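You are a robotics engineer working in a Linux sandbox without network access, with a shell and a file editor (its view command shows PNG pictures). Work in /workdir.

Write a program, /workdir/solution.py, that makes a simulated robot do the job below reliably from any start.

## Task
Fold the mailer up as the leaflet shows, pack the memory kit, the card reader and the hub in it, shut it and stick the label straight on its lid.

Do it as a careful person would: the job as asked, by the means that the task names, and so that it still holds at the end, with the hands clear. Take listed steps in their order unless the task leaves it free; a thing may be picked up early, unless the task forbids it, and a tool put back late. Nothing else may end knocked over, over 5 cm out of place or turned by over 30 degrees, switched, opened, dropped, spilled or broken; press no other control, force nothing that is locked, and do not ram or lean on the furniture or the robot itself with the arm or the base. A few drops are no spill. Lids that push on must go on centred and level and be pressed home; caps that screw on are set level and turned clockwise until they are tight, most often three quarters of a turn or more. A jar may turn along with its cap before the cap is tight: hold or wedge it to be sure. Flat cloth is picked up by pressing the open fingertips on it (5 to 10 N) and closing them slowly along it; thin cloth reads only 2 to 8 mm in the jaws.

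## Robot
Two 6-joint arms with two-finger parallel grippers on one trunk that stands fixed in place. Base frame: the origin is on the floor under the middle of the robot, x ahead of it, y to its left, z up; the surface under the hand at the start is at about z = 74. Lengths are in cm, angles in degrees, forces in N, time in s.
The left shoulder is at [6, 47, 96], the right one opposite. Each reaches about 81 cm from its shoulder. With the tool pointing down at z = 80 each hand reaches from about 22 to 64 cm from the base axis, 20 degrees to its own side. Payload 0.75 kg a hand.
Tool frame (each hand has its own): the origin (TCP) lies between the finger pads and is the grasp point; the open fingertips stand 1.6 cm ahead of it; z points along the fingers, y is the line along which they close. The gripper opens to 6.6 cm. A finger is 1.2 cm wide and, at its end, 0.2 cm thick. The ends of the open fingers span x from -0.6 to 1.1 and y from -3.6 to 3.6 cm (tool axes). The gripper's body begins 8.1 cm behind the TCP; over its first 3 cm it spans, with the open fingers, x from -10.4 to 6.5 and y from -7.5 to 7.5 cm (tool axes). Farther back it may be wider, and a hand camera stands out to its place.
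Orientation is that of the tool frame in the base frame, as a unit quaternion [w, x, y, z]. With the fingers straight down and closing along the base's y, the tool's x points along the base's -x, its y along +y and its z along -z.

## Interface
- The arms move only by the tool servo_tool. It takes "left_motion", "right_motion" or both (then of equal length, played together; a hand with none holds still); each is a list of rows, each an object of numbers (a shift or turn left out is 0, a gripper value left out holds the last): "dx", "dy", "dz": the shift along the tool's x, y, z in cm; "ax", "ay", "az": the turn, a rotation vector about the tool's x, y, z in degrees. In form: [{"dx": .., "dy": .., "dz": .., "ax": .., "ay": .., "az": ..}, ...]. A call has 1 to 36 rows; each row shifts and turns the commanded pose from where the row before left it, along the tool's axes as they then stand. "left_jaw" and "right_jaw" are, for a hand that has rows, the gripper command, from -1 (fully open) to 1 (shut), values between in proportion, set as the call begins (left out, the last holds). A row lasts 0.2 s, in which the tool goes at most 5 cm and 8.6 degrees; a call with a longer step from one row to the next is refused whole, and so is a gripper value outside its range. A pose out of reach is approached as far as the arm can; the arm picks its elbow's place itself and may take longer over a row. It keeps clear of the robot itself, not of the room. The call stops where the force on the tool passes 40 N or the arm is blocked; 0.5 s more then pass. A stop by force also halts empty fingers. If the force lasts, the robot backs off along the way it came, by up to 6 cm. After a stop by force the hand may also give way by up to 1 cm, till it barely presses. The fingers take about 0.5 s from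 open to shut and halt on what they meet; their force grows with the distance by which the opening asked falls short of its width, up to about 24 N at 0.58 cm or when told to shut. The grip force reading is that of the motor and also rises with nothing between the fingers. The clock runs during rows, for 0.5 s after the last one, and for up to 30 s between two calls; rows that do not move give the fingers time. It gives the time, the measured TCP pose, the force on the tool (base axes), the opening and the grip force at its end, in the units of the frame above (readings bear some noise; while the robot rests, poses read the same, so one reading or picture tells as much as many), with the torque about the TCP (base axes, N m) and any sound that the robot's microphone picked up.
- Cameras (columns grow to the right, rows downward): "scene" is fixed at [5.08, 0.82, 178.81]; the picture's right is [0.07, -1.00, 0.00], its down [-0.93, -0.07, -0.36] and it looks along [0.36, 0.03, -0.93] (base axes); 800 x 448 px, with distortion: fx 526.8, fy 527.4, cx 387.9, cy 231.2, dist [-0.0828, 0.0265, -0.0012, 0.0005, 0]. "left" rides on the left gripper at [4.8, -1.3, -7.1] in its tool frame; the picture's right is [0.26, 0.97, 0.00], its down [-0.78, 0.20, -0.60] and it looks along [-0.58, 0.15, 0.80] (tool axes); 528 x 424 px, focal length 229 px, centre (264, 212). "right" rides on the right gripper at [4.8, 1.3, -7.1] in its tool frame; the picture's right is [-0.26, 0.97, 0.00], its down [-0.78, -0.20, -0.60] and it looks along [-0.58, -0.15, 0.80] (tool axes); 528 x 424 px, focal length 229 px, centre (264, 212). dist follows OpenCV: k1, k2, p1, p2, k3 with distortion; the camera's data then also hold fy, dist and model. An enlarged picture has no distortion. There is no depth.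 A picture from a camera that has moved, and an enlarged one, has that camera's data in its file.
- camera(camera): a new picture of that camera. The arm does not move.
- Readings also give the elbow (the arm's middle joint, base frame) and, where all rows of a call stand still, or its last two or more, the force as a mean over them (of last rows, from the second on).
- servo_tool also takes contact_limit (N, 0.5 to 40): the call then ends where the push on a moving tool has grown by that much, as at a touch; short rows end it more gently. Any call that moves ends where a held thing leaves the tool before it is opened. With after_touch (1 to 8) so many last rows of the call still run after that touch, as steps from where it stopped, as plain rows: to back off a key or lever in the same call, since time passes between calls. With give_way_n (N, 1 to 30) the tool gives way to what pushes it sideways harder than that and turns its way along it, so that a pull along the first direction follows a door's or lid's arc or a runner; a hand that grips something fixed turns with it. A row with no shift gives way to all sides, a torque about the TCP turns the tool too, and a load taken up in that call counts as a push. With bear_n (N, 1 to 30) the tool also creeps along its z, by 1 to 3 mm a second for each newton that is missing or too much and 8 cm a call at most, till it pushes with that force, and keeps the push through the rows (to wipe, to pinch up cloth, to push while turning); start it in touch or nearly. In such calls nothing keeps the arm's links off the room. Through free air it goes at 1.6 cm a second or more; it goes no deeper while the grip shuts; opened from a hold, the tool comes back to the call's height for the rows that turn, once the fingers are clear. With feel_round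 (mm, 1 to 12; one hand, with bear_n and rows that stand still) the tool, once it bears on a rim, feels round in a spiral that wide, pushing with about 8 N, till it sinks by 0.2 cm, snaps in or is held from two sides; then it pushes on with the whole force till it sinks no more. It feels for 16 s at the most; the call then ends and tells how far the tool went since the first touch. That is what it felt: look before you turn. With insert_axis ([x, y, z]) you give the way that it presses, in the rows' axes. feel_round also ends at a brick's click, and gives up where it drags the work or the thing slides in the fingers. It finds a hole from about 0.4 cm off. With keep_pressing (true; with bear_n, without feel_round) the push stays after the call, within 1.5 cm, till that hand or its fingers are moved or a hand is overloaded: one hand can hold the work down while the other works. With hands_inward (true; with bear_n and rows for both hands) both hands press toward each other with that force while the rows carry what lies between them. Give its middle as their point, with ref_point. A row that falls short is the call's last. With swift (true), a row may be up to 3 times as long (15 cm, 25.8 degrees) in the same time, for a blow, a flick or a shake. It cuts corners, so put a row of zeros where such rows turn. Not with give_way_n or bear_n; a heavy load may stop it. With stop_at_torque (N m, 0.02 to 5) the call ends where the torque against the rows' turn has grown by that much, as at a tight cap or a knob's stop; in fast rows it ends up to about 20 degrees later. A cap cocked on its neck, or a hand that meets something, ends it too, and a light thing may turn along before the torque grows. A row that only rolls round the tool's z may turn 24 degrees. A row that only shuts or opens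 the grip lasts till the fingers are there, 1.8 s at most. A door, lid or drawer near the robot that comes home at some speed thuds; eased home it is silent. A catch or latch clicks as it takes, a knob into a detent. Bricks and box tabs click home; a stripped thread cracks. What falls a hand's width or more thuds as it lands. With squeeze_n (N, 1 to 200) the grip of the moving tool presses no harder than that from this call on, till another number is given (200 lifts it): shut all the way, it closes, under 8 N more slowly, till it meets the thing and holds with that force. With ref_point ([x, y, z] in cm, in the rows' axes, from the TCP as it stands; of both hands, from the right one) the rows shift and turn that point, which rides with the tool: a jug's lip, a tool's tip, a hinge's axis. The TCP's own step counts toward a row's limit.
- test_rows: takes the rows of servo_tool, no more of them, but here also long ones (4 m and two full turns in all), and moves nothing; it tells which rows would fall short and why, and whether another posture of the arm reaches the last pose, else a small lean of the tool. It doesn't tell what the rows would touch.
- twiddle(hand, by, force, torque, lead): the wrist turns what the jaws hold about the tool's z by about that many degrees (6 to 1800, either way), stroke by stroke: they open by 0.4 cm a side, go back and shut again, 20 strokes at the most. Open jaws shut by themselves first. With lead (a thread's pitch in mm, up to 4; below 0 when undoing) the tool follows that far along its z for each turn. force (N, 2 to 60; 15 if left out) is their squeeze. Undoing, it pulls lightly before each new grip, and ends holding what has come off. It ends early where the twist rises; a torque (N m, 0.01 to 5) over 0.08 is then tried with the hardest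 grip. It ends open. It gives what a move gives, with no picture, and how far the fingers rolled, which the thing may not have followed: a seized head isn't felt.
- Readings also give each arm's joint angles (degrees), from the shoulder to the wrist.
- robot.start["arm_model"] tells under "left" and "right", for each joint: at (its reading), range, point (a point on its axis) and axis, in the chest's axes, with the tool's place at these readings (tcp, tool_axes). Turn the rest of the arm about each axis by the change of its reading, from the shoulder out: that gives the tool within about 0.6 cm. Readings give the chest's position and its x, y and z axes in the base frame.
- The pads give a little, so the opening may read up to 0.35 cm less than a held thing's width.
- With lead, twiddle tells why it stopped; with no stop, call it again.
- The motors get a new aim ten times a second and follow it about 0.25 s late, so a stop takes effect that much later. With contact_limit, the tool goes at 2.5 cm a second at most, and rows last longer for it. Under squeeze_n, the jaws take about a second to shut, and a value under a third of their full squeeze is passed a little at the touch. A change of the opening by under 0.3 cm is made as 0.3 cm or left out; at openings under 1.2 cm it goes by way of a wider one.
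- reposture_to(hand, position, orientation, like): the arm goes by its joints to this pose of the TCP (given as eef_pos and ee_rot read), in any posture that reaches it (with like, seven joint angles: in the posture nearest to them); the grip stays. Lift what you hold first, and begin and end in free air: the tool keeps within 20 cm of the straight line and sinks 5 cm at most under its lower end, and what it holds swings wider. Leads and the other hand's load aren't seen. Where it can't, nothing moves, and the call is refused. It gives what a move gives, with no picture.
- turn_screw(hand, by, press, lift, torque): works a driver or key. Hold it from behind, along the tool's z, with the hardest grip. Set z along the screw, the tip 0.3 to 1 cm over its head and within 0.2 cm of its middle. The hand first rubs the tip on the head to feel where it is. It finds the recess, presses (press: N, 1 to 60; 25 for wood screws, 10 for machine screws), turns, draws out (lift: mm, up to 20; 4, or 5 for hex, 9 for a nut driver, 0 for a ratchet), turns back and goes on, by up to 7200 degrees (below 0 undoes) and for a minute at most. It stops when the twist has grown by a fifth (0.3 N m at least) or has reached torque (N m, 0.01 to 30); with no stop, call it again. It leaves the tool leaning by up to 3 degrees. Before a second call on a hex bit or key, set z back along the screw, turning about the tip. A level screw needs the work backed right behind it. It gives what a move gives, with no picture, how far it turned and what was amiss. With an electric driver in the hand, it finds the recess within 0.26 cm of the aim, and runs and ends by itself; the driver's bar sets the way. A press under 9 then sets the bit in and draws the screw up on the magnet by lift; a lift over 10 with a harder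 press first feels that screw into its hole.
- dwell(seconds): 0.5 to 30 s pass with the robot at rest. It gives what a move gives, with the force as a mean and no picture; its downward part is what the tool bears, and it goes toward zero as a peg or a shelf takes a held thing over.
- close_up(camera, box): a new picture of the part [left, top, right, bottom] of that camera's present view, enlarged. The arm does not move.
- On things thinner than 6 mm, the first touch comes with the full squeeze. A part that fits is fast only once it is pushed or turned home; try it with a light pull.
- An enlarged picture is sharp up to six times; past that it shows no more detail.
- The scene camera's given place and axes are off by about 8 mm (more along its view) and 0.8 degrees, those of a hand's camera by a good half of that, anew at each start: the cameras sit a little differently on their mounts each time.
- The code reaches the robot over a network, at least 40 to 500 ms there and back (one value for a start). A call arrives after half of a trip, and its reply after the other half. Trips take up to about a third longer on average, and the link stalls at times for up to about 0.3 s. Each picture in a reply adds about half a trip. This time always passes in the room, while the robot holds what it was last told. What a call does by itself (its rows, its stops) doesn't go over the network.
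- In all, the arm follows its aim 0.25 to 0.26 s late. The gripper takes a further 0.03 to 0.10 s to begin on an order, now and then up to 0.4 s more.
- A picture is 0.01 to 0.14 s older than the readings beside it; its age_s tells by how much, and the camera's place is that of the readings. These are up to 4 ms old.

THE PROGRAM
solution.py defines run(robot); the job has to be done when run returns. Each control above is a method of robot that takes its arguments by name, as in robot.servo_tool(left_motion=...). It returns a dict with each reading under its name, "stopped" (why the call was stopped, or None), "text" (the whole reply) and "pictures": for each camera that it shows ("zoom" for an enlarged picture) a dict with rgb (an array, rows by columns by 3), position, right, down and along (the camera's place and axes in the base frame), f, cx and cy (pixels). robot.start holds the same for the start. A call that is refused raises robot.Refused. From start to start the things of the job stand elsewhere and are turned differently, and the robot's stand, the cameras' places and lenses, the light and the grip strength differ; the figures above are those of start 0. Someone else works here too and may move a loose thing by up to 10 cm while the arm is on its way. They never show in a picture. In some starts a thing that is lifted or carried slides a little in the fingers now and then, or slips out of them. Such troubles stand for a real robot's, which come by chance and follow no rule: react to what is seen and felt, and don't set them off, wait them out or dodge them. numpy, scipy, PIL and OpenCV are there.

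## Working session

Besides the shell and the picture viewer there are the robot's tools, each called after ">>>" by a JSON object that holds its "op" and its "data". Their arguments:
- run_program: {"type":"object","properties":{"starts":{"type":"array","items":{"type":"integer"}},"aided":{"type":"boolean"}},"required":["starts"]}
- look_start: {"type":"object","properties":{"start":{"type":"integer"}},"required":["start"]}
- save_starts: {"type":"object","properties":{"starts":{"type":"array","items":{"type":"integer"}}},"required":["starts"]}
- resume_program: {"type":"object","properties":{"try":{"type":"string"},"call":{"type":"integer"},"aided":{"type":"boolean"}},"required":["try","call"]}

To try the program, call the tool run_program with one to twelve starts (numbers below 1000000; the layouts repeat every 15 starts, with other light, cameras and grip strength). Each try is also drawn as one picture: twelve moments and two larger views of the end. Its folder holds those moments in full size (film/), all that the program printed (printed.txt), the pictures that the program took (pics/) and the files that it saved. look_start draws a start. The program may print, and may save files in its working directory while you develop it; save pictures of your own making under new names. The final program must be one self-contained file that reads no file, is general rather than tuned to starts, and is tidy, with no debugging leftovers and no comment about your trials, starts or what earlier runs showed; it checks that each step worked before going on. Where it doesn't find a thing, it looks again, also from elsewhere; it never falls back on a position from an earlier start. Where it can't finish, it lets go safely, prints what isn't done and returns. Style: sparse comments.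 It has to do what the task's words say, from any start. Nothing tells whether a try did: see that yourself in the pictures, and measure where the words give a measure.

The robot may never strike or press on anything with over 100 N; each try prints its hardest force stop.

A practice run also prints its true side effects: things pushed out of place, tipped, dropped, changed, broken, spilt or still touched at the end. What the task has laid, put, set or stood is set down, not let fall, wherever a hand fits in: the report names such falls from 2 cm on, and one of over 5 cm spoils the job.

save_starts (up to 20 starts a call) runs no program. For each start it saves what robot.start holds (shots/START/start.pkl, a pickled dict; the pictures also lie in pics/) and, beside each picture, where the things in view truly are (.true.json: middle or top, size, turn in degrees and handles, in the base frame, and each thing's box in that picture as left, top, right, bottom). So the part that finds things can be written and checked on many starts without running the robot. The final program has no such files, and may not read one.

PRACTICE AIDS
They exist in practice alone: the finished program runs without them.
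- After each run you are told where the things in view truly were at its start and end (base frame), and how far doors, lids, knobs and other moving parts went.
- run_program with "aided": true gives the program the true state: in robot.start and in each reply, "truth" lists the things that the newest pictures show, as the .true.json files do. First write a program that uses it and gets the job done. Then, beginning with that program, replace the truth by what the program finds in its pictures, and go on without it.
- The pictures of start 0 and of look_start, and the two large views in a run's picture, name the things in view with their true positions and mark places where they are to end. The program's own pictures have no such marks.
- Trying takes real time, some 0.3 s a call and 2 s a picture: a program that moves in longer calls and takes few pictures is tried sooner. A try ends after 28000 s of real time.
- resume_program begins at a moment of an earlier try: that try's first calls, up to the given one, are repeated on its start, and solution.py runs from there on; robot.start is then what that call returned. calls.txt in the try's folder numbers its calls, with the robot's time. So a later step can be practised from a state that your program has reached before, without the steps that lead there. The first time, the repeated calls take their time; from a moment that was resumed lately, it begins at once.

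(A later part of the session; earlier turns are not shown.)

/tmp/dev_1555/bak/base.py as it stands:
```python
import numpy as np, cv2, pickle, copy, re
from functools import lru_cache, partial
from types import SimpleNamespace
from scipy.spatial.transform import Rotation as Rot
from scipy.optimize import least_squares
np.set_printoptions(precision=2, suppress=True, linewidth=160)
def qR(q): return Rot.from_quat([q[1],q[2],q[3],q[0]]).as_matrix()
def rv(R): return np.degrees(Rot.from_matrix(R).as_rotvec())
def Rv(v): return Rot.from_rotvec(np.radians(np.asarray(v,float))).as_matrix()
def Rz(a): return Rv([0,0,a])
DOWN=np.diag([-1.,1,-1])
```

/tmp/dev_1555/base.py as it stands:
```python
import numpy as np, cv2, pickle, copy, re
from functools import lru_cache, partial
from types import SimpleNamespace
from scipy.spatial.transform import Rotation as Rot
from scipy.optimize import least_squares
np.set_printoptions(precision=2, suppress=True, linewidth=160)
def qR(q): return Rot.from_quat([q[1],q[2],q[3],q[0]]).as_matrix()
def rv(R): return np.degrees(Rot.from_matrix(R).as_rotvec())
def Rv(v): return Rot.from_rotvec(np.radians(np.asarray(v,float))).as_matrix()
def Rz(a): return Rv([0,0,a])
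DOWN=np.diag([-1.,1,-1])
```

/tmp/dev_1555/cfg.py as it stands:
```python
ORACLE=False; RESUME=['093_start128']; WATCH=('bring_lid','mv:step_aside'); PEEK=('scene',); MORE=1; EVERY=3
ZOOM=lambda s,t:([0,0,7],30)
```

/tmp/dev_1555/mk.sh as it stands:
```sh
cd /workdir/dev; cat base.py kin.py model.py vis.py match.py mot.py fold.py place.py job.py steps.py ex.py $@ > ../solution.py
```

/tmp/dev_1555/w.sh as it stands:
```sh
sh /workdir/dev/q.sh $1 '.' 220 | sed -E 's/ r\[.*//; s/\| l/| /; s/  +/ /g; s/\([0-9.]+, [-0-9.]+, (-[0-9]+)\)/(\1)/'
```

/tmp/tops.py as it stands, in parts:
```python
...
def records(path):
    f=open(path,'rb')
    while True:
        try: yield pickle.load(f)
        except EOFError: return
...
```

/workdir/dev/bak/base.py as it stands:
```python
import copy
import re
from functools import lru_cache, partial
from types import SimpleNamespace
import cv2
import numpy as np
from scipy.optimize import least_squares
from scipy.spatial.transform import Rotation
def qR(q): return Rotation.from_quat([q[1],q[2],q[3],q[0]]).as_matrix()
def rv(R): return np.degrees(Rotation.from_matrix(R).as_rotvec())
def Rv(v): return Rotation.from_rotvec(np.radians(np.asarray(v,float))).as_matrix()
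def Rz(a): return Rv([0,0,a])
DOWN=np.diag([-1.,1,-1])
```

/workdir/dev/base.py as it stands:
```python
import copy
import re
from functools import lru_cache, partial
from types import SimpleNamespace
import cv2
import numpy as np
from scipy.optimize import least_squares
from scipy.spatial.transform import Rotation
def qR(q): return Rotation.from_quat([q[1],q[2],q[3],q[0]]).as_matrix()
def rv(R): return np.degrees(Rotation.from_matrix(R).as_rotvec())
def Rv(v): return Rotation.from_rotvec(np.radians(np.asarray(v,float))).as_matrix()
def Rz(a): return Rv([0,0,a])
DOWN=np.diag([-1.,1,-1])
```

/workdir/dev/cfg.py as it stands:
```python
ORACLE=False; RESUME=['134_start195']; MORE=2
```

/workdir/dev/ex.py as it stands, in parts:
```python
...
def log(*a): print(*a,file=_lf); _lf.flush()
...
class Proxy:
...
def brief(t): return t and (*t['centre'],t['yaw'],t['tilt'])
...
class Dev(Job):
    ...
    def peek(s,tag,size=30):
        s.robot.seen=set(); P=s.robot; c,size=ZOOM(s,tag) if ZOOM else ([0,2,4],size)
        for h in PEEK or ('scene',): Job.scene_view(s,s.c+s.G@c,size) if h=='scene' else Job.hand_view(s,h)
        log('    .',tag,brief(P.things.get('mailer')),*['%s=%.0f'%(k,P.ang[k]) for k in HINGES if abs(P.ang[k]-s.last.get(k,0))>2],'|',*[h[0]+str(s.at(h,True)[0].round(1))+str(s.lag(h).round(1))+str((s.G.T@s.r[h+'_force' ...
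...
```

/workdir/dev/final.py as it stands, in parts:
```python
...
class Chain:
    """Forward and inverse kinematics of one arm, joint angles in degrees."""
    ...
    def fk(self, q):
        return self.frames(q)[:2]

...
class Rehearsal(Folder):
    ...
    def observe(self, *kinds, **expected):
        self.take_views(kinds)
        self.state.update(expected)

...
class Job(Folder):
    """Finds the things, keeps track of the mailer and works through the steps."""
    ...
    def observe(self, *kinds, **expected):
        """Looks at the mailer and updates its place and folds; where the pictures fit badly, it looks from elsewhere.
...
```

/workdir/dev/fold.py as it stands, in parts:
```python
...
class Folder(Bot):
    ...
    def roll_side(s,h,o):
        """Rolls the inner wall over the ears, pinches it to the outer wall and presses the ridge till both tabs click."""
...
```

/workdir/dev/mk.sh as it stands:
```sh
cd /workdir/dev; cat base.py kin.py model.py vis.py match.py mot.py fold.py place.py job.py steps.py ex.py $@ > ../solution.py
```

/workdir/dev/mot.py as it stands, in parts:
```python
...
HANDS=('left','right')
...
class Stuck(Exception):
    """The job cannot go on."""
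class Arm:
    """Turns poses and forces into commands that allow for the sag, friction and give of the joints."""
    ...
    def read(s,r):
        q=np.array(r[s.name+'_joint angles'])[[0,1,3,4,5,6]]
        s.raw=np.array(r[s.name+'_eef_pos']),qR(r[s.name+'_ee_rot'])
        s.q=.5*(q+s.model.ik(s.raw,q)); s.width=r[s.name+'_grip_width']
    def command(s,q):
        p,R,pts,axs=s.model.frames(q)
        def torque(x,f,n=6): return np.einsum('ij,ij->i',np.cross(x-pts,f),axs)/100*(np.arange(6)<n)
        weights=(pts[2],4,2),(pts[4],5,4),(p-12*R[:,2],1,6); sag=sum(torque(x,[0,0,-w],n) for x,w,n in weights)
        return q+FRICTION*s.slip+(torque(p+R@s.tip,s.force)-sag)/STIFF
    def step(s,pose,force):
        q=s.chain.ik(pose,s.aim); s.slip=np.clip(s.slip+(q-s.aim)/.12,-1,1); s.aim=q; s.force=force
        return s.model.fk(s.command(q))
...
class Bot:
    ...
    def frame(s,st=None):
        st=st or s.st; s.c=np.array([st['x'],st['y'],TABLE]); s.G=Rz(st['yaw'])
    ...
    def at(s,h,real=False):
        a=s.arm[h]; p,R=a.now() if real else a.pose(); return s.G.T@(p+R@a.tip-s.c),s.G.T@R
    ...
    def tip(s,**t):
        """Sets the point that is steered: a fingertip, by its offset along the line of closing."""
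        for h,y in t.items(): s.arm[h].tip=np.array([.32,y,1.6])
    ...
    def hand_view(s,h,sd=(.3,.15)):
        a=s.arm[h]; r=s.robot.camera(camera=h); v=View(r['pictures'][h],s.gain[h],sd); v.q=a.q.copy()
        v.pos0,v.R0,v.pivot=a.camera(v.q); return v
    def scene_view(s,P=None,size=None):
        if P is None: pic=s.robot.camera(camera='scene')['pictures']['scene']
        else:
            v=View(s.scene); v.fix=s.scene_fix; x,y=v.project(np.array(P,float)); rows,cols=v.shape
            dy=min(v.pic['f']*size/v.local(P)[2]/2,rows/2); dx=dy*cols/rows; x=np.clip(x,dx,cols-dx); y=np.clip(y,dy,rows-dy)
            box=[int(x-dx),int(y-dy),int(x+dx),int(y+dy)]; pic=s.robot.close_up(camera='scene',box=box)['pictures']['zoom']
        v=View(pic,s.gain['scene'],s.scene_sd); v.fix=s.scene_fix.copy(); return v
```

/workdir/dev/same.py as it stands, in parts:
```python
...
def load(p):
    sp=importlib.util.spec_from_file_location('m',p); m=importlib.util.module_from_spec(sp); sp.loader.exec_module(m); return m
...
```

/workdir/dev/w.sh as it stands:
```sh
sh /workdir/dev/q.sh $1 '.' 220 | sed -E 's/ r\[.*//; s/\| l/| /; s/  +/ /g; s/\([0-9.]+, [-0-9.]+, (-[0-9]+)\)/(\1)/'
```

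View /tmp/a.png

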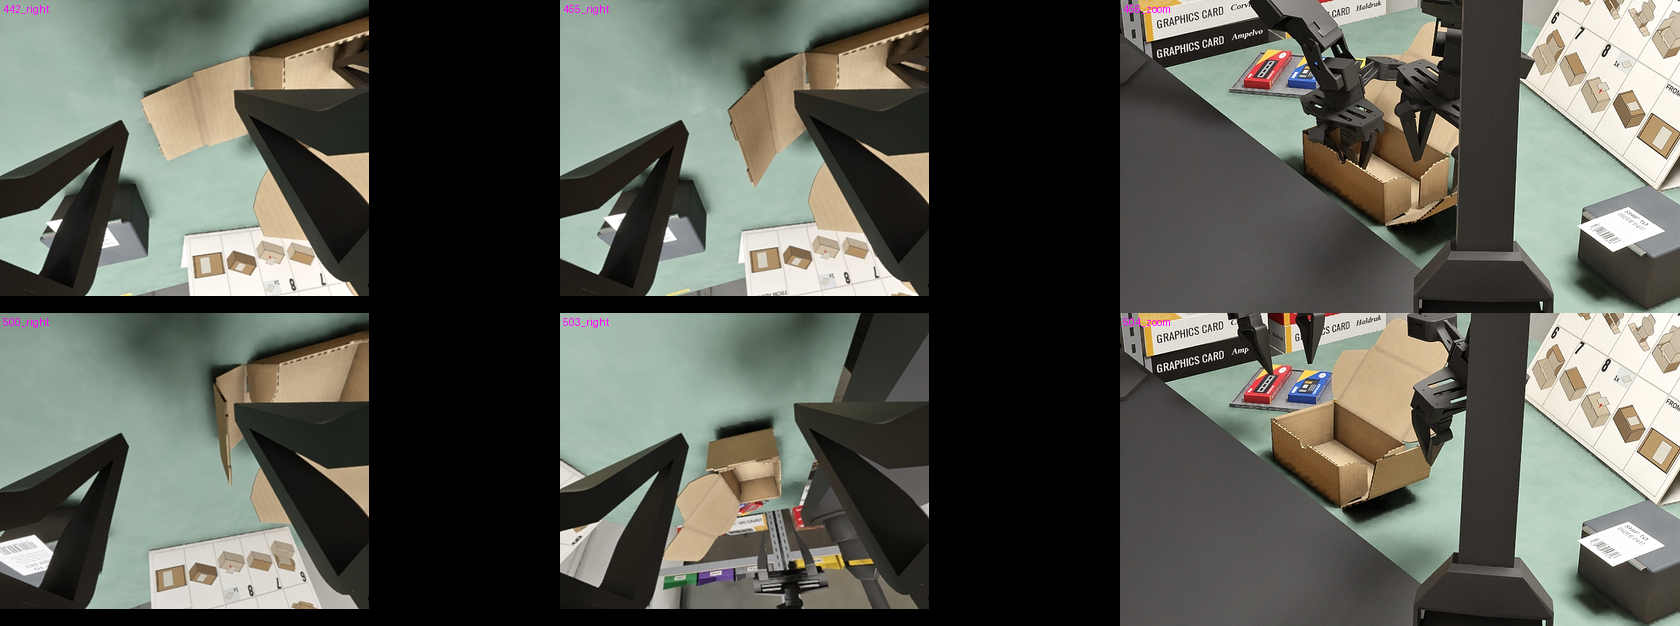

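```bash
cd /workdir/dev; echo "ORACLE=False; UNTIL=9; MORE=None" > cfg.py; cat >> cfg.py <<'E'
_pos=Dev.position
def _position(s,step):
    if s.tried.count(step.name)>4 and 'side wall' in step.name: raise Stuck('enough')
    return _pos(s,step)
Dev.position=_position
E
sh mk.sh cfg.py; cat sr.py
```

```text
import sys,glob,re
for pat in sys.argv[1:]:
  for d in sorted(glob.glob('/workdir/runs/%s*'%pat)):
    try: L=open(d+'/log.txt').read().split('\n')
    except: continue
    A={}; step=None; clicks=0
    for l in L:
        m=re.match(r'== \d+ \[(\d+)\]',l)
        if m: step=int(m[1]); clicks=0; before=dict(A)
        if '!!' in l and step in(7,8): clicks+=l.count('click')
        if 'grip lock_tabs' in l or 'grip roll_side' in l: w=l.split()[2]; c0=clicks
        if re.match(r'  \w+ t\d+',l):
            for k,v in re.findall(r'(\w+)=\(?(-?\d+)',l): A[k]=int(v)
            if 'check_side' in l or l.startswith('  roll_side'):
                n='L' if step==7 else 'R'; g=lambda B,*ks:' '.join('%3d'%B.get(k,0) for k in ks)
                print(d.split('/')[-1],n,'F/B',g(before,'front','back'),'ears',g(before,'earF'+n,'earB'+n),'side',g(before,'outer'+n,'top'+n,'inner'+n),'w',w,'clk',c0,clicks,'->',g(A,'outer'+n,'top'+n,'inner'+n),'|',g(A,'front','back','earF'+n,'earB'+n))
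```

>>> {"op": "run_program", "data": {"starts": [224], "aided": true}}

```text
start 224: the program ran to its end; ended at 993 s after 490 calls; force stops 1, the hardest at 45 N; side effects: none; picture: runs/140_start224/film.png
truly, at the start (base frame, cm): mailer middle [33.7, -0.5, 74.1], turned -118.0 degrees; memory kit middle [39.8, 47.2, 75.2], turned 44.0 degrees; mailer inside top [34.1, -0.7, 74.3], turned -118.0 degrees; card reader middle [45.1, 41.7, 75.2], turned 44.0 degrees; hub middle [50.3, 36.2, 75.2], turned 44.0 degrees; label middle [43.1, -30.4, 81.5], turned -96.0 degrees; mailer back wall middle [41.4, -4.5, 74.1], turned to -0.0 degrees (shut 90.0, open 0.0); mailer right outer wall middle [27.9, -11.7, 74.1], turned to -0.0 degrees (shut 90.0, open 0.0); mailer right back ear middle [36.0, -14.5, 74.1], turned to 0.0 degrees (shut 90.0, open 0.0); mailer front wall middle [26.1, 3.5, 74.1], turned to 0.0 degrees (shut 90.0, open 0.0); mailer right wall top middle [26.2, -14.9, 74.1], turned to 0.0 degrees (shut 90.0, open 0.0); mailer right front ear middle [20.9, -6.7, 74.1], turned to -0.0 degrees (shut 90.0, open 0.0); mailer lid middle [48.9, -8.4, 74.1], turned to -0.0 degrees (shut 90.0, open 0.0); mailer left back ear middle [46.5, 5.6, 74.1], turned to 0.0 degrees (shut 90.0, open 0.0); mailer right lid wing middle [44.0, -17.8, 74.1], turned to 0.0 degrees (shut 90.0, open 0.0); mailer left outer wall middle [39.5, 10.7, 74.1], turned to -0.0 degrees (shut 90.0, open 0.0)
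truly, at the end (base frame, cm): mailer middle [33.2, 4.4, 74.1], turned -86.0 degrees; memory kit middle [39.8, 47.2, 75.2], turned 44.0 degrees; mailer inside top [33.6, 4.4, 74.3], turned -86.0 degrees; card reader middle [45.1, 41.7, 75.2], turned 44.0 degrees; hub middle [50.3, 36.2, 75.2], turned 44.0 degrees; label middle [43.1, -30.4, 81.5], turned -96.0 degrees; mailer right wall top middle [33.8, -4.6, 80.7], turned to 81.9 degrees (shut 90.0, open 0.0); mailer left wall top middle [32.7, 13.4, 80.7], turned to 82.8 degrees (shut 90.0, open 0.0); mailer right lid wing middle [42.6, -5.6, 84.8], turned to 0.1 degrees (shut 90.0, open 0.0); mailer left lid wing middle [41.3, 15.5, 84.8], turned to -0.7 degrees (shut 90.0, open 0.0); mailer right outer wall middle [33.8, -4.9, 77.4], turned to 89.6 degrees (shut 90.0, open 0.0); mailer right front ear middle [30.7, -4.8, 77.3], turned to 89.5 degrees (shut 90.0, open 0.0); mailer left outer wall middle [32.6, 13.7, 77.4], turned to 89.6 degrees (shut 90.0, open 0.0); mailer right inner wall middle [33.8, -4.2, 77.6], turned to 97.4 degrees (shut 90.0, open 0.0); mailer left front ear middle [29.6, 13.2, 77.3], turned to 90.0 degrees (shut 90.0, open 0.0); mailer left inner wall middle [32.7, 13.0, 77.5], turned to 96.5 degrees (shut 90.0, open 0.0)
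truly, parts that move: mailer back wall turns from 90 (shut) to 0 (open) degrees: -0 at the start, -0 to 109.9 on the way, 89.3 at the end; mailer right outer wall turns from 90 (shut) to 0 (open) degrees: -0 at the start, -1.3 to 90.5 on the way, 89.6 at the end; mailer right back ear turns from 90 (shut) to 0 (open) degrees: 0 at the start, -46.3 to 161.5 on the way, 89.5 at the end; mailer front wall turns from 90 (shut) to 0 (open) degrees: 0 at the start, 0 to 150.7 on the way, 88.1 at the end; mailer right wall top turns from 90 (shut) to 0 (open) degrees: 0 at the start, -0.4 to 99.1 on the way, 81.9 at the end; mailer right front ear turns from 90 (shut) to 0 (open) degrees: -0 at the start, -41.5 to 169.2 on the way, 89.5 at the end; mailer lid turns from 90 (shut) to 0 (open) degrees: -0 at the start, -85.2 to 87 on the way, -37.6 at the end; mailer left back ear turns from 90 (shut) to 0 (open) degrees: 0 at the start, -78.4 to 168 on the way, 90 at the end
```

```bash
cd /workdir/dev; sh w.sh 140 | tail -32 | cut -c1-170; cat > cfg_a.py <<'E'
ORACLE=False
RESUME=['140_start224']; WATCH=('roll_side',); EVERY=4; MORE=1
def ZOOM(s,tag): return [8.5,0,5],10
def adopt(j,S,**st):
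    j.r=S; j.st.update(st); j.frame()
    for a in j.arm.values(): a.read(S); a.aim=a.q.copy(); a.cmd=a.model.fk(a.command(a.aim))
def pick_state(robot):
    global JOB
    robot=Proxy(robot)
    x=[x for x in records(glob.glob('/workdir/runs/%s*/data.pkl'%RESUME[0])[0]) if x[0]=='state'][-1]
    _,_,d,arms,p,r,i=x
    JOB=j=Dev.__new__(Dev); j.__dict__=d; robot.__dict__.update(p); j.robot=robot; j.r=r; j.arm={}; j.count=j.first=d.get('count',1)-1
    for h,a in arms.items():
        j.arm[h]=A=Arm.__new__(Arm); A.__dict__=a
        for k in('model','chain'): c=Chain.__new__(Chain); c.__dict__=a[k]; a[k]=c
    return j
def begin_adopted(robot):
    j=pick_state(robot); adopt(j,robot.start); Job.scene_view(j,j.c,14); Job.scene_view(j); m=j.robot.things['mailer']
    j.st.update(x=m['centre'][0],y=m['centre'][1],yaw=m['yaw']); j.frame(); log('adopted',brief(m),{h:j.at(h,True)[0] for h in HANDS}); return j
def run(robot):
    j=begin_adopted(robot)
    try:
        j.observe('end',outerR=34,topR=-3,innerR=19); j.roll_side('right','left')
    except Exception: log('ERROR',traceback.format_exc())
E
sh mk.sh cfg_a.py
```

```text
== 10 [6] squaring the walls call 297 t595
 grip square_walls 0.42 [-0.1 -0. -0.1]
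 grip square_walls 0.45 [-0.2 -0.1 -0.1]
 square_walls t657 (-87) d(-0.5 1.1 0.8) front=86 back=91 earFR=92
== 11 [7] locking the left side wall call 328 t657
 feel left 0.12
 side_wall t705 (-87) d(-0.6 0.9 0.9) lid=-38(12) innerL=12
== 12 [7] locking the left side wall call 351 t705
 side_wall t731 (-87) d(-0.5 1.1 1.2) lid=-38(14) outerL=(31) topL=1(-3) innerL=15
== 13 [7] locking the left side wall call 365 t731
 grip lock_tabs 1.68 [ 0.7 -0.4 0.5]
 lock w1.33 [-8.4 -0.4 2.5] [ 0.5 -0.4 0.1] [15 6 -4]
 lock w0.88 [-8.8 -0.4 2.4] [ 0.2 -0.4 0. ] [-5 -3 5]
 !! 386 lock_tabs heard: click, click
 lock w0.88 [-8.8 -0.3 2.3] [ 0.2 -0.4 0.6] [-13 -8 29]
 lock w0.84 [-8.8 -0.3 2.4] [-0. 0. 0.1] [3 1 3]
 roll_side t815 (-87) d(-0.6 0.9 0.7) front=(88) back=(91) lid=(-39) earFR=84 outerL=90 topL=80(94) innerL=99(92) earFL=90 earBL=90
== 14 [8] locking the right side wall call 406 t815
 feel right -0.20
 side_wall t873 (-87) d(-0.5 1.1 1.0) innerR=(14) earFR=96(86) topL=80(94)
== 15 [8] locking the right side wall call 433 t873
 side_wall t900 (-87) d(-0.5 1.0 0.8) outerR=(33) topR=1 innerR=17 earFR=96(86) topL=80(94)
== 16 [8] locking the right side wall call 447 t900
 seat left (15, 8.3) lag [0.1 0.85 0.29]
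 grip lock_tabs 1.85 [-0.3 -0.1 0.8]
 lock w1.44 [ 8.8 -0.1 2.8] [-0.1 -0.1 0. ] [-8 4 -3]
 lock w1.29 [ 9. -0.1 2.8] [ 0.1 -0.1 0.1] [11 -6 4]
 !! 467 lock_tabs heard: click, click
 lock w0.88 [ 9.2 -0. 2.6] [ 0.3 -0.1 0.6] [ 16 -10 25]
 lock w0.84 [ 9.2 -0.1 2.6] [ 0. -0. -0.] [-9 4 -3]
 roll_side t980 (-86) d(-0.6 1.0 0.1) front=(89) back=(90) outerR=90 topR=82(69) innerR=97(93) earFR=90 earBR=(85) topL=83(94)
STUCK until
```

>>> {"op": "resume_program", "data": {"try": "139_start224", "call": 404, "aided": true}}

```text
start 224: the program ran to its end; ended at 1024 s after 98 calls; force stops 0; side effects: none; picture: runs/141_start224/film.png
truly, at the start (base frame, cm): mailer middle [33.7, -0.5, 74.1], turned -118.0 degrees; memory kit middle [39.8, 47.2, 75.2], turned 44.0 degrees; mailer inside top [34.1, -0.7, 74.3], turned -118.0 degrees; card reader middle [45.1, 41.7, 75.2], turned 44.0 degrees; hub middle [50.3, 36.2, 75.2], turned 44.0 degrees; label middle [43.1, -30.4, 81.5], turned -96.0 degrees; mailer back wall middle [41.4, -4.5, 74.1], turned to -0.0 degrees (shut 90.0, open 0.0); mailer right outer wall middle [27.9, -11.7, 74.1], turned to -0.0 degrees (shut 90.0, open 0.0); mailer right back ear middle [36.0, -14.5, 74.1], turned to 0.0 degrees (shut 90.0, open 0.0); mailer front wall middle [26.1, 3.5, 74.1], turned to 0.0 degrees (shut 90.0, open 0.0); mailer right wall top middle [26.2, -14.9, 74.1], turned to 0.0 degrees (shut 90.0, open 0.0); mailer right front ear middle [20.9, -6.7, 74.1], turned to -0.0 degrees (shut 90.0, open 0.0); mailer lid middle [48.9, -8.4, 74.1], turned to -0.0 degrees (shut 90.0, open 0.0); mailer left back ear middle [46.5, 5.6, 74.1], turned to 0.0 degrees (shut 90.0, open 0.0); mailer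 right lid wing middle [44.0, -17.8, 74.1], turned to 0.0 degrees (shut 90.0, open 0.0); mailer left outer wall middle [39.5, 10.7, 74.1], turned to -0.0 degrees (shut 90.0, open 0.0)
truly, at the end (base frame, cm): mailer middle [32.6, 5.2, 74.2], turned -87.0 degrees; memory kit middle [39.8, 47.2, 75.2], turned 44.0 degrees; mailer inside top [33.0, 5.2, 74.3], turned -87.0 degrees; card reader middle [45.1, 41.7, 75.2], turned 44.0 degrees; hub middle [50.3, 36.2, 75.2], turned 44.0 degrees; label middle [43.1, -30.4, 81.5], turned -96.0 degrees; mailer left wall top middle [32.0, 14.2, 80.6], turned to 94.8 degrees (shut 90.0, open 0.0); mailer right wall top middle [33.1, -3.8, 80.7], turned to 78.3 degrees (shut 90.0, open 0.0); mailer left lid wing middle [40.8, 16.3, 84.7], turned to -1.2 degrees (shut 90.0, open 0.0); mailer right lid wing middle [42.0, -4.9, 84.7], turned to -0.6 degrees (shut 90.0, open 0.0); mailer left outer wall middle [32.0, 14.5, 77.4], turned to 89.6 degrees (shut 90.0, open 0.0); mailer left front ear middle [29.0, 14.0, 77.3], turned to 89.5 degrees (shut 90.0, open 0.0); mailer left inner wall middle [32.1, 13.8, 77.4], turned to 84.5 degrees (shut 90.0, open 0.0); mailer right outer wall middle [33.1, -4.1, 77.4], turned to 89.7 degrees (shut 90.0, open 0.0); mailer right inner wall middle [33.1, -3.5, 77.6], turned to 102.0 degrees (shut 90.0, open 0.0); mailer right front ear middle [30.0, -4.0, 77.3], turned to 89.5 degrees (shut 90.0, open 0.0)
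truly, parts that move: mailer back wall turns from 90 (shut) to 0 (open) degrees: -0 at the start, -0 to 111.8 on the way, 88.9 at the end; mailer right outer wall turns from 90 (shut) to 0 (open) degrees: -0 at the start, -0 to 90.5 on the way, 89.7 at the end; mailer right back ear turns from 90 (shut) to 0 (open) degrees: 0 at the start, -42.2 to 161.9 on the way, 89.5 at the end; mailer front wall turns from 90 (shut) to 0 (open) degrees: 0 at the start, 0 to 149.3 on the way, 88 at the end; mailer right wall top turns from 90 (shut) to 0 (open) degrees: 0 at the start, -0.5 to 99.4 on the way, 78.3 at the end; mailer right front ear turns from 90 (shut) to 0 (open) degrees: -0 at the start, -35.5 to 172 on the way, 89.5 at the end; mailer lid turns from 90 (shut) to 0 (open) degrees: -0 at the start, -86 to 89.8 on the way, -37.3 at the end; mailer left back ear turns from 90 (shut) to 0 (open) degrees: 0 at the start, -78.8 to 164.1 on the way, 89.5 at the end
```

```bash
cd /workdir/dev; cut -c1-230 ../runs/141_start224/log.txt | sed -E 's/  +/ /g; s/, 74\.[12]//'; python - <<'E'
import json,glob,numpy as np
for f in ['139_start224/pics/455_right','139_start224/pics/442_right']+[g[14:-4] for g in sorted(glob.glob('/workdir/runs/141_start224/pics/*right.png'))[:3]]:
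    d=json.load(open('/workdir/runs/%s.json'%f)); print(f,np.round(d['position'],2),np.round(d['right'],3))
E
```

```text
adopted (32.9, 4.7, -87.0, 0) {'left': array([-3.88, -1.8 , 0.57]), 'right': array([17.8 , -6.12, 12.18])}
 run t875 (32.9, 4.7, -87.0, 0) d(-0.5 1.1 0.5) outerR=(33) topR=1 innerR=16 earFR=98(86) topL=80(94)
 seat left (15, 8.3) lag [0.3 0.66 0.22]
 . roll_side 62 (32.9, 4.7, -87.0, 0) outerR=44 topL=91 innerL=89 | l[-8. 0.6 7.2][0.3 0.6 0.1][ 2 0 15] r[16.9 0.1 7.2][-0.1 0.1 0. ][ 1 2 -5]
 . roll_side 74 (32.9, 4.7, -87.0, 0) outerR=53 | l[-8.1 0.6 7.2][0.2 0.6 0.1][ 2 -1 14] r[14.8 0.1 8.5][-0.1 0.1 0. ][ 3 -1 -5]
 . roll_side 86 (32.9, 4.8, -87.0, 0) outerR=63 topL=95 innerL=86 | l[-8.1 0.6 7.2][0.2 0.6 0.1][ 2 -2 13] r[12.9 0.1 8.4][-0.1 0.1 0.2][ 7 -5 2]
 . roll_side 98 (32.8, 4.8, -87.0, 0) outerR=74 | l[-8.1 0.6 7.2][0.2 0.6 0.1][ 0 -1 14] r[11.3 0.1 8.7][-0.2 0.1 0.1][ 8 -5 3]
 . roll_side 110 (32.8, 4.8, -87.0, 0) outerR=83 | l[-8.1 0.6 7.2][0.2 0.6 0.1][ 1 -2 14] r[ 9.9 -0.1 8.7][-0.2 -0.1 0.1][ 7 -5 2]
 . roll_side 121 (32.8, 4.8, -87.0, 0) outerR=90 topR=9 innerR=24 | l[-8.1 0.6 7.2][0.2 0.6 0.1][ 0 -2 14] r[ 8.6 -0.2 8.3][-0.2 -0.2 -0. ][ 9 -6 3]
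 . roll_side 133 (32.8, 4.8, -87.0, 0) topR=15 innerR=32 earBR=92 | l[-8.1 0.6 7.2][0.2 0.6 0.1][ 0 -2 15] r[ 8.2 -0.2 8.1][-0.3 -0.2 -0.1][ 9 -4 6]
 . roll_side 145 (32.8, 4.8, -87.0, 0) topR=30 earBR=94 | l[-8.1 0.6 7.2][0.2 0.6 0.1][ 1 -2 15] r[ 7.8 -0.2 7.8][-0.4 -0.2 -0.2][9 0 5]
 . roll_side 157 (32.8, 4.8, -87.0, 0) topR=43 | l[-8.1 0.6 7.1][0.2 0.6 0.1][ 1 -2 14] r[ 7.5 -0.2 7.4][-0.4 -0.2 -0.4][-1 7 6]
 !! 483 roll_side stopped in row 5 (right hand): the held thing left the tool; the commanded pose is now the measured one
 !! 484 roll_side stopped in row 1 (right hand): the held thing left the tool; the commanded pose is now the measured one
 . roll_side 170 (32.7, 5.1, -87.0, 0) topR=68 innerR=26 earBR=90 | l[-8.2 0.6 7. ][ 0.1 0.6 -0. ][4 2 8] r[ 6.8 -1.1 6.8][-0.4 -1.1 -0.7][-4 6 -1]
 . roll_side 181 (32.7, 5.1, -87.0, 0) topR=72 | l[-8.2 0.6 7. ][ 0.1 0.6 -0. ][5 1 8] r[ 6.8 -1.1 6.7][-0.5 -1.1 -0.5][-3 5 -1]
 . roll_side 193 (32.7, 5.1, -87.0, 0) topR=80 | l[-8.2 0.6 7. ][ 0.1 0.6 -0. ][4 1 8] r[ 6.8 -1.1 6.4][-0.3 -1.1 -0.5][ 3 -2 1]
 . roll_side 205 (32.7, 5.1, -87.0, 0) topR=91 | l[-8.2 0.6 7.1][0.1 0.6 0. ][5 1 9] r[ 6.7 -1.1 5.9][-0.3 -1.1 -0.5][ 7 -4 4]
 . roll_side 216 (32.7, 5.1, -87.0, 0) topR=96 | l[-8.2 0.6 7.1][0.1 0.6 0. ][6 1 9] r[ 6.5 -1. 5.6][-0.3 -1. -0.3][ 7 -4 4]
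 . roll_side 228 (32.7, 5.1, -87.0, 0) topR=98 earFR=94 | l[-8.2 0.6 7.1][0.1 0.6 0. ][5 1 9] r[ 6.3 -0.8 5.3][-0.5 -0.8 -0.1][ 8 -4 4]
 . roll_side 240 (32.8, 5.2, -87.0, 0) innerR=33 | l[-8.2 0.5 7.1][0.1 0.5 0. ][ 4 2 10] r[ 6.2 -0.5 4.9][-0.5 -0.5 0.4][10 -6 4]
 . roll_side 252 (32.8, 5.2, -87.0, 0) innerR=50 | l[-8.2 0.5 7.1][0.1 0.5 0. ][ 3 1 10] r[6.2 0. 3.6][-0.5 0. 0.7][ 7 -4 6]
 . roll_side 257 (32.9, 5.3, -86.0, 0) topR=97 innerR=64 earFR=89 | l[-8.3 0.6 7.1][-0. 0.6 0. ][ 2 0 11] r[6.9 0.1 3.5][-0.6 0.1 0.9][-8 3 2]
 . roll_side 262 (32.9, 5.3, -86.0, 0) | l[-8.3 0.6 7. ][-0. 0.6 -0. ][ 3 0 11] r[7.1 0.1 3.5][-0.7 0.1 1.1][-8 3 4]
 . roll_side 270 (32.9, 5.3, -86.0, 0) topR=91 innerR=73 | l[-8.3 0.6 7. ][-0. 0.6 -0. ][ 2 0 11] r[7.5 0.1 3.5][-0.9 0.1 1.5][-8 2 5]
 grip lock_tabs 1.71 [-0.9 0.2 1.5]
 lock w1.40 [ 8.3 -0.1 3.9] [-0.7 -0.1 0.5] [-14 6 -8]
 lock w1.23 [ 8.3 -0. 4.3] [-0.6 -0.1 0.9] [ 7 -6 3]
 lock w1.23 [ 8.3 -0.1 3.6] [-0.7 -0.1 0.9] [ 8 -4 17]
 lock w1.15 [ 8.3 -0.2 3.7] [-0.7 -0.2 0.2] [-16 6 -8]
 lock w0.88 [ 8.5 -0.1 3.9] [-0.4 -0.2 0.5] [ 8 -6 1]
 lock w0.88 [ 8.5 -0.2 3.5] [-0.4 -0.2 0.8] [ 9 -7 20]
 lock w1.15 [ 8.4 -0.1 3.6] [-0.6 -0.1 0.2] [-16 7 -7]
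 lock w0.88 [ 8.6 -0.1 3.8] [-0.4 -0.1 0.4] [ 9 -6 1]
 lock w0.88 [ 8.6 -0.1 3.5] [-0.4 -0.1 0.7] [ 8 -6 18]
 lock w1.15 [ 8.4 -0.3 3.6] [-0.5 -0.3 0.2] [-15 8 -8]
 lock w0.88 [ 8.7 -0.2 3.9] [-0.3 -0.3 0.5] [ 8 -6 0]
 lock w0.88 [ 8.6 -0.3 3.4] [-0.3 -0.3 0.7] [11 -8 22]
 lock w1.15 [ 8.4 -0.2 3.6] [-0.5 -0.2 0.2] [-14 6 -6]
 lock w0.88 [ 8.6 -0.2 3.9] [-0.3 -0.2 0.5] [ 9 -6 1]
 !! 522 lock_tabs heard: click, click
 lock w0.88 [ 8.6 -0.1 3.5] [-0.3 -0.1 0.7] [ 8 -5 20]
 lock w0.84 [ 8.6 -0.2 3.5] [-0. -0. 0.] [-10 4 -5]
 roll_side t1010 (32.6, 5.2, -87.0, 0) d(-0.6 1.0 0.7) front=(89) back=(89) outerR=90 topR=78(86) innerR=102(83) earFR=90 earBR=(85)
139_start224/pics/455_right [ 23.13 -14.66  94.04] [0.101 0.988 0.118]
139_start224/pics/442_right [ 22.98 -14.74  93.63] [0.109 0.988 0.106]
141_start224/pics/461_right [ 23.37 -15.68  94.1 ] [0.118 0.988 0.099]
141_start224/pics/544_right [22.72 -7.09 95.86] [0.107 0.978 0.181]
141_start224/pics/547_right [ 31.   -19.47  95.05] [-0.993  0.118  0.015]
```

```bash
cd /workdir/dev; cat > cfg_b.py <<'E'
def run(robot):
    j=pick_state(robot); adopt(j,robot.start); j.st.update(x=32.4,y=5.8,yaw=-86.5); j.frame(); log(robot.start['text'][:200].split('\n')[0],robot.start['stopped'],j.arm['right'].width)
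    j.tip(right=j.arm['right'].width/2,left=0); j.last={}; j.peek('look'); Job.hand_view(j,'right'); log(j.robot.ang)
E
sh mk.sh cfg_a.py cfg_b.py
```

```text
(no output)
```

>>> {"op": "resume_program", "data": {"try": "139_start224", "call": 416, "aided": true}}

```text
start 224: the program ran to its end; ended at 908 s after 2 calls; force stops 0; side effects: post mailer left side is still touched; post mailer left roll is still touched; post mailer right inner is still touched; picture: runs/142_start224/film.png
truly, at the start (base frame, cm): mailer middle [33.7, -0.5, 74.1], turned -118.0 degrees; memory kit middle [39.8, 47.2, 75.2], turned 44.0 degrees; mailer inside top [34.1, -0.7, 74.3], turned -118.0 degrees; card reader middle [45.1, 41.7, 75.2], turned 44.0 degrees; hub middle [50.3, 36.2, 75.2], turned 44.0 degrees; label middle [43.1, -30.4, 81.5], turned -96.0 degrees; mailer back wall middle [41.4, -4.5, 74.1], turned to -0.0 degrees (shut 90.0, open 0.0); mailer right outer wall middle [27.9, -11.7, 74.1], turned to -0.0 degrees (shut 90.0, open 0.0); mailer right back ear middle [36.0, -14.5, 74.1], turned to 0.0 degrees (shut 90.0, open 0.0); mailer front wall middle [26.1, 3.5, 74.1], turned to 0.0 degrees (shut 90.0, open 0.0); mailer right wall top middle [26.2, -14.9, 74.1], turned to 0.0 degrees (shut 90.0, open 0.0); mailer right front ear middle [20.9, -6.7, 74.1], turned to -0.0 degrees (shut 90.0, open 0.0); mailer lid middle [48.9, -8.4, 74.1], turned to -0.0 degrees (shut 90.0, open 0.0); mailer left back ear middle [46.5, 5.6, 74.1], turned to 0.0 degrees (shut 90.0, open 0.0); mailer right lid wing middle [44.0, -17.8, 74.1], turned to 0.0 degrees (shut 90.0, open 0.0); mailer left outer wall middle [39.5, 10.7, 74.1], turned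 to -0.0 degrees (shut 90.0, open 0.0)
truly, at the end (base frame, cm): mailer middle [33.0, 14.4, 74.2], turned -90.0 degrees; memory kit middle [39.8, 47.2, 75.2], turned 44.0 degrees; card reader middle [45.1, 41.7, 75.2], turned 44.0 degrees; label middle [43.1, -30.4, 81.5], turned -96.0 degrees; mailer right inner wall middle [32.9, -1.5, 82.1], turned to 16.2 degrees (shut 90.0, open 0.0); mailer right wall top middle [33.0, 0.2, 79.0], turned to 1.4 degrees (shut 90.0, open 0.0); mailer front wall middle [27.5, 14.4, 77.4], turned to 88.0 degrees (shut 90.0, open 0.0); mailer back wall middle [38.5, 14.4, 77.4], turned to 88.1 degrees (shut 90.0, open 0.0); mailer right outer wall middle [33.0, 2.7, 76.5], turned to 44.9 degrees (shut 90.0, open 0.0); mailer left wall top middle [33.0, 23.4, 80.6], turned to 93.9 degrees (shut 90.0, open 0.0); mailer left inner wall middle [33.0, 23.0, 77.4], turned to 85.5 degrees (shut 90.0, open 0.0); mailer left outer wall middle [33.0, 23.7, 77.4], turned to 89.6 degrees (shut 90.0, open 0.0); mailer left front ear middle [29.9, 23.4, 77.3], turned to 89.5 degrees (shut 90.0, open 0.0); mailer right front ear middle [29.8, 5.7, 77.3], turned to 97.2 degrees (shut 90.0, open 0.0); mailer lid middle [42.0, 14.4, 84.7], turned to -37.8 degrees (shut 90.0, open 0.0); mailer right back ear middle [36.1, 5.4, 77.3], turned to 89.9 degrees (shut 90.0, open 0.0)
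truly, parts that move: mailer back wall turns from 90 (shut) to 0 (open) degrees: -0 at the start, -0 to 88.1 on the way, 88.1 at the end; mailer right outer wall turns from 90 (shut) to 0 (open) degrees: -0 at the start, -0 to 45 on the way, 44.9 at the end; mailer right back ear turns from 90 (shut) to 0 (open) degrees: 0 at the start, 0 to 89.9 on the way, 89.9 at the end; mailer front wall turns from 90 (shut) to 0 (open) degrees: 0 at the start, 0 to 88 on the way, 88 at the end; mailer right wall top turns from 90 (shut) to 0 (open) degrees: 0 at the start, 0 to 1.4 on the way, 1.4 at the end; mailer right front ear turns from 90 (shut) to 0 (open) degrees: -0 at the start, -0 to 97.5 on the way, 97.2 at the end; mailer lid turns from 90 (shut) to 0 (open) degrees: -0 at the start, -37.8 to -0 on the way, -37.8 at the end; mailer left back ear turns from 90 (shut) to 0 (open) degrees: 0 at the start, 0 to 0 on the way, 0 at the end
```

>>> {"op": "resume_program", "data": {"try": "139_start224", "call": 417, "aided": true}}

```text
start 224: the program ran to its end; ended at 914 s after 2 calls; force stops 0; side effects: post mailer left side is still touched; post mailer left roll is still touched; post mailer right inner is still touched; picture: runs/143_start224/film.png
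truly, at the start (base frame, cm): mailer middle [33.7, -0.5, 74.1], turned -118.0 degrees; memory kit middle [39.8, 47.2, 75.2], turned 44.0 degrees; mailer inside top [34.1, -0.7, 74.3], turned -118.0 degrees; card reader middle [45.1, 41.7, 75.2], turned 44.0 degrees; hub middle [50.3, 36.2, 75.2], turned 44.0 degrees; label middle [43.1, -30.4, 81.5], turned -96.0 degrees; mailer back wall middle [41.4, -4.5, 74.1], turned to -0.0 degrees (shut 90.0, open 0.0); mailer right outer wall middle [27.9, -11.7, 74.1], turned to -0.0 degrees (shut 90.0, open 0.0); mailer right back ear middle [36.0, -14.5, 74.1], turned to 0.0 degrees (shut 90.0, open 0.0); mailer front wall middle [26.1, 3.5, 74.1], turned to 0.0 degrees (shut 90.0, open 0.0); mailer right wall top middle [26.2, -14.9, 74.1], turned to 0.0 degrees (shut 90.0, open 0.0); mailer right front ear middle [20.9, -6.7, 74.1], turned to -0.0 degrees (shut 90.0, open 0.0); mailer lid middle [48.9, -8.4, 74.1], turned to -0.0 degrees (shut 90.0, open 0.0); mailer left back ear middle [46.5, 5.6, 74.1], turned to 0.0 degrees (shut 90.0, open 0.0); mailer right lid wing middle [44.0, -17.8, 74.1], turned to 0.0 degrees (shut 90.0, open 0.0); mailer left outer wall middle [39.5, 10.7, 74.1], turned to -0.0 degrees (shut 90.0, open 0.0)
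truly, at the end (base frame, cm): mailer middle [33.1, 14.5, 74.1], turned -89.0 degrees; memory kit middle [39.8, 47.2, 75.2], turned 44.0 degrees; mailer inside top [33.5, 14.5, 74.3], turned -89.0 degrees; card reader middle [45.1, 41.7, 75.2], turned 44.0 degrees; label middle [43.1, -30.4, 81.5], turned -96.0 degrees; mailer right wall top middle [33.4, 0.3, 79.0], turned to 12.1 degrees (shut 90.0, open 0.0); mailer right inner wall middle [33.4, 0.4, 82.5], turned to 37.1 degrees (shut 90.0, open 0.0); mailer front wall middle [27.6, 14.4, 77.4], turned to 88.0 degrees (shut 90.0, open 0.0); mailer right outer wall middle [33.4, 2.8, 76.5], turned to 44.7 degrees (shut 90.0, open 0.0); mailer back wall middle [38.6, 14.6, 77.4], turned to 88.1 degrees (shut 90.0, open 0.0); mailer left wall top middle [33.0, 23.5, 80.6], turned to 93.8 degrees (shut 90.0, open 0.0); mailer left inner wall middle [33.0, 23.1, 77.4], turned to 85.5 degrees (shut 90.0, open 0.0); mailer right back ear middle [36.4, 5.5, 77.3], turned to 89.9 degrees (shut 90.0, open 0.0); mailer right front ear middle [30.2, 5.7, 77.3], turned to 97.2 degrees (shut 90.0, open 0.0); mailer lid middle [42.1, 14.6, 84.7], turned to -37.8 degrees (shut 90.0, open 0.0); mailer right lid wing middle [42.3, 4.0, 84.7], turned to -0.6 degrees (shut 90.0, open 0.0)
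truly, parts that move: mailer back wall turns from 90 (shut) to 0 (open) degrees: -0 at the start, -0 to 88.1 on the way, 88.1 at the end; mailer right outer wall turns from 90 (shut) to 0 (open) degrees: -0 at the start, -0 to 45 on the way, 44.7 at the end; mailer right back ear turns from 90 (shut) to 0 (open) degrees: 0 at the start, 0 to 89.9 on the way, 89.9 at the end; mailer front wall turns from 90 (shut) to 0 (open) degrees: 0 at the start, 0 to 88 on the way, 88 at the end; mailer right wall top turns from 90 (shut) to 0 (open) degrees: 0 at the start, 0 to 12.1 on the way, 12.1 at the end; mailer right front ear turns from 90 (shut) to 0 (open) degrees: -0 at the start, -0 to 97.2 on the way, 97.2 at the end; mailer lid turns from 90 (shut) to 0 (open) degrees: -0 at the start, -37.8 to -0 on the way, -37.8 at the end; mailer left back ear turns from 90 (shut) to 0 (open) degrees: 0 at the start, 0 to 89.5 on the way, 89.5 at the end
```

```bash
cd /workdir/runs; for d in 142* 143*; do cut -c1-330 $d/log.txt; ls $d/pics; done
```

```text
time: 906.7 None 2.8
    . look (33.0, 14.4, 74.1, -90.0, 0) front=88 back=88 lid=-38 outerR=45 innerR=16 earFR=97 earBR=90 outerL=90 topL=80 innerL=86 earFL=90 earBL=90 | l[-8.8 -0.1  5.6][0. 0. 0.][0 1 3] r[ 7.1 -1.7  5.8][0. 0. 0.][-5  5 -3]
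{'front': 88.0, 'back': 88.1, 'lid': -37.8, 'flap': -0.0, 'outerR': 44.9, 'topR': 1.4, 'innerR': 16.2, 'earFR': 97.2, 'earBR': 89.9, 'wingR': -0.6, 'outerL': 89.6, 'topL': 93.9, 'innerL': 85.5, 'earFL': 89.5, 'earBL': 89.5, 'wingL': -1.3}
472_zoom.json
472_zoom.png
473_right.json
473_right.png
time: 912.5 None 2.73
    . look (33.1, 14.5, 74.1, -89.0, 0) front=88 back=88 lid=-38 outerR=45 topR=12 innerR=37 earFR=97 earBR=90 outerL=90 topL=94 innerL=86 earFL=90 earBL=90 | l[-8.8 -0.1  5.6][0. 0. 0.][-1  0  3] r[ 6.7 -0.1  2.9][0. 0. 0.][10 -5  6]
{'front': 88.0, 'back': 88.1, 'lid': -37.8, 'flap': -0.0, 'outerR': 44.7, 'topR': 12.1, 'innerR': 37.1, 'earFR': 97.2, 'earBR': 89.9, 'wingR': -0.6, 'outerL': 89.6, 'topL': 93.8, 'innerL': 85.5, 'earFL': 89.5, 'earBL': 89.5, 'wingL': -0.7}
474_zoom.json
474_zoom.png
475_right.json
475_right.png
```

```bash
cd /workdir/dev; sed -i 's/return \[8.5,0,5\],10/return [-6,0,5],14/' cfg_a.py; sed -i "s/Job.hand_view(j,'right'); log(j.robot.ang)/Job.hand_view(j,'left')/" cfg_b.py; sh mk.sh cfg_a.py cfg_b.py; grep -h "seat" ../runs/134_*/log.txt ../runs/126_*/log.txt | grep "(15, 8.3)" | sed -E 's/.*lag//; s/  +/ /g' | tr '\n' ' '
```

```text
 [0.12 0.24 0.34]  [0.18 0.44 0.09]  [ 0.13 0.1 -0. ]  [0.04 0.23 0. ]  [0.11 0.66 0.26]  [0.18 0.45 0.12]  [-0.1 0.74 0.21]  [0. 0.77 0.26]  [-0.03 0.3 0.17]  [0.11 0.27 0.02]  [0.26 0.33 0.1 ]  [-0.01 0.53 0.08] 
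```

>>> {"op": "resume_program", "data": {"try": "139_start224", "call": 412, "aided": true}}

```text
start 224: the program ran to its end; ended at 893 s after 2 calls; force stops 0; side effects: post mailer left roll is still touched; picture: runs/144_start224/film.png
truly, at the start (base frame, cm): mailer middle [33.7, -0.5, 74.1], turned -118.0 degrees; memory kit middle [39.8, 47.2, 75.2], turned 44.0 degrees; mailer inside top [34.1, -0.7, 74.3], turned -118.0 degrees; card reader middle [45.1, 41.7, 75.2], turned 44.0 degrees; hub middle [50.3, 36.2, 75.2], turned 44.0 degrees; label middle [43.1, -30.4, 81.5], turned -96.0 degrees; mailer back wall middle [41.4, -4.5, 74.1], turned to -0.0 degrees (shut 90.0, open 0.0); mailer right outer wall middle [27.9, -11.7, 74.1], turned to -0.0 degrees (shut 90.0, open 0.0); mailer right back ear middle [36.0, -14.5, 74.1], turned to 0.0 degrees (shut 90.0, open 0.0); mailer front wall middle [26.1, 3.5, 74.1], turned to 0.0 degrees (shut 90.0, open 0.0); mailer right wall top middle [26.2, -14.9, 74.1], turned to 0.0 degrees (shut 90.0, open 0.0); mailer right front ear middle [20.9, -6.7, 74.1], turned to -0.0 degrees (shut 90.0, open 0.0); mailer lid middle [48.9, -8.4, 74.1], turned to -0.0 degrees (shut 90.0, open 0.0); mailer left back ear middle [46.5, 5.6, 74.1], turned to 0.0 degrees (shut 90.0, open 0.0); mailer right lid wing middle [44.0, -17.8, 74.1], turned to 0.0 degrees (shut 90.0, open 0.0); mailer left outer wall middle [39.5, 10.7, 74.1], turned to -0.0 degrees (shut 90.0, open 0.0)
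truly, at the end (base frame, cm): mailer middle [32.9, 4.5, 74.1], turned -87.0 degrees; memory kit middle [39.8, 47.2, 75.2], turned 44.0 degrees; mailer inside top [33.3, 4.6, 74.3], turned -87.0 degrees; card reader middle [45.1, 41.7, 75.2], turned 44.0 degrees; hub middle [50.3, 36.2, 75.2], turned 44.0 degrees; label middle [43.1, -30.4, 81.5], turned -96.0 degrees; mailer left wall top middle [32.4, 13.5, 80.6], turned to 91.8 degrees (shut 90.0, open 0.0); mailer left outer wall middle [32.4, 13.8, 77.4], turned to 90.4 degrees (shut 90.0, open 0.0); mailer left inner wall middle [32.5, 13.2, 77.4], turned to 88.6 degrees (shut 90.0, open 0.0); mailer left back ear middle [35.6, 13.7, 77.3], turned to 90.0 degrees (shut 90.0, open 0.0); mailer left front ear middle [29.3, 13.4, 77.3], turned to 90.0 degrees (shut 90.0, open 0.0); mailer left lid wing middle [41.4, 15.6, 84.6], turned to -1.3 degrees (shut 90.0, open 0.0); mailer right inner wall middle [33.8, -12.9, 80.5], turned to 16.0 degrees (shut 90.0, open 0.0); mailer back wall middle [38.4, 4.8, 77.4], turned to 88.0 degrees (shut 90.0, open 0.0); mailer right wall top middle [33.7, -10.5, 77.8], turned to 1.3 degrees (shut 90.0, open 0.0); mailer front wall middle [27.4, 4.3, 77.4], turned to 88.0 degrees (shut 90.0, open 0.0)
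truly, parts that move: mailer back wall turns from 90 (shut) to 0 (open) degrees: -0 at the start, -0 to 88 on the way, 88 at the end; mailer right outer wall turns from 90 (shut) to 0 (open) degrees: -0 at the start, -0 to 32.8 on the way, 32.5 at the end; mailer right back ear turns from 90 (shut) to 0 (open) degrees: 0 at the start, 0 to 89.9 on the way, 89.9 at the end; mailer front wall turns from 90 (shut) to 0 (open) degrees: 0 at the start, 0 to 88 on the way, 88 at the end; mailer right wall top turns from 90 (shut) to 0 (open) degrees: 0 at the start, 0 to 1.3 on the way, 1.3 at the end; mailer right front ear turns from 90 (shut) to 0 (open) degrees: -0 at the start, -0 to 97.5 on the way, 97.5 at the end; mailer lid turns from 90 (shut) to 0 (open) degrees: -0 at the start, -37.8 to -0 on the way, -37.8 at the end; mailer left back ear turns from 90 (shut) to 0 (open) degrees: 0 at the start, 0 to 90 on the way, 90 at the end
```

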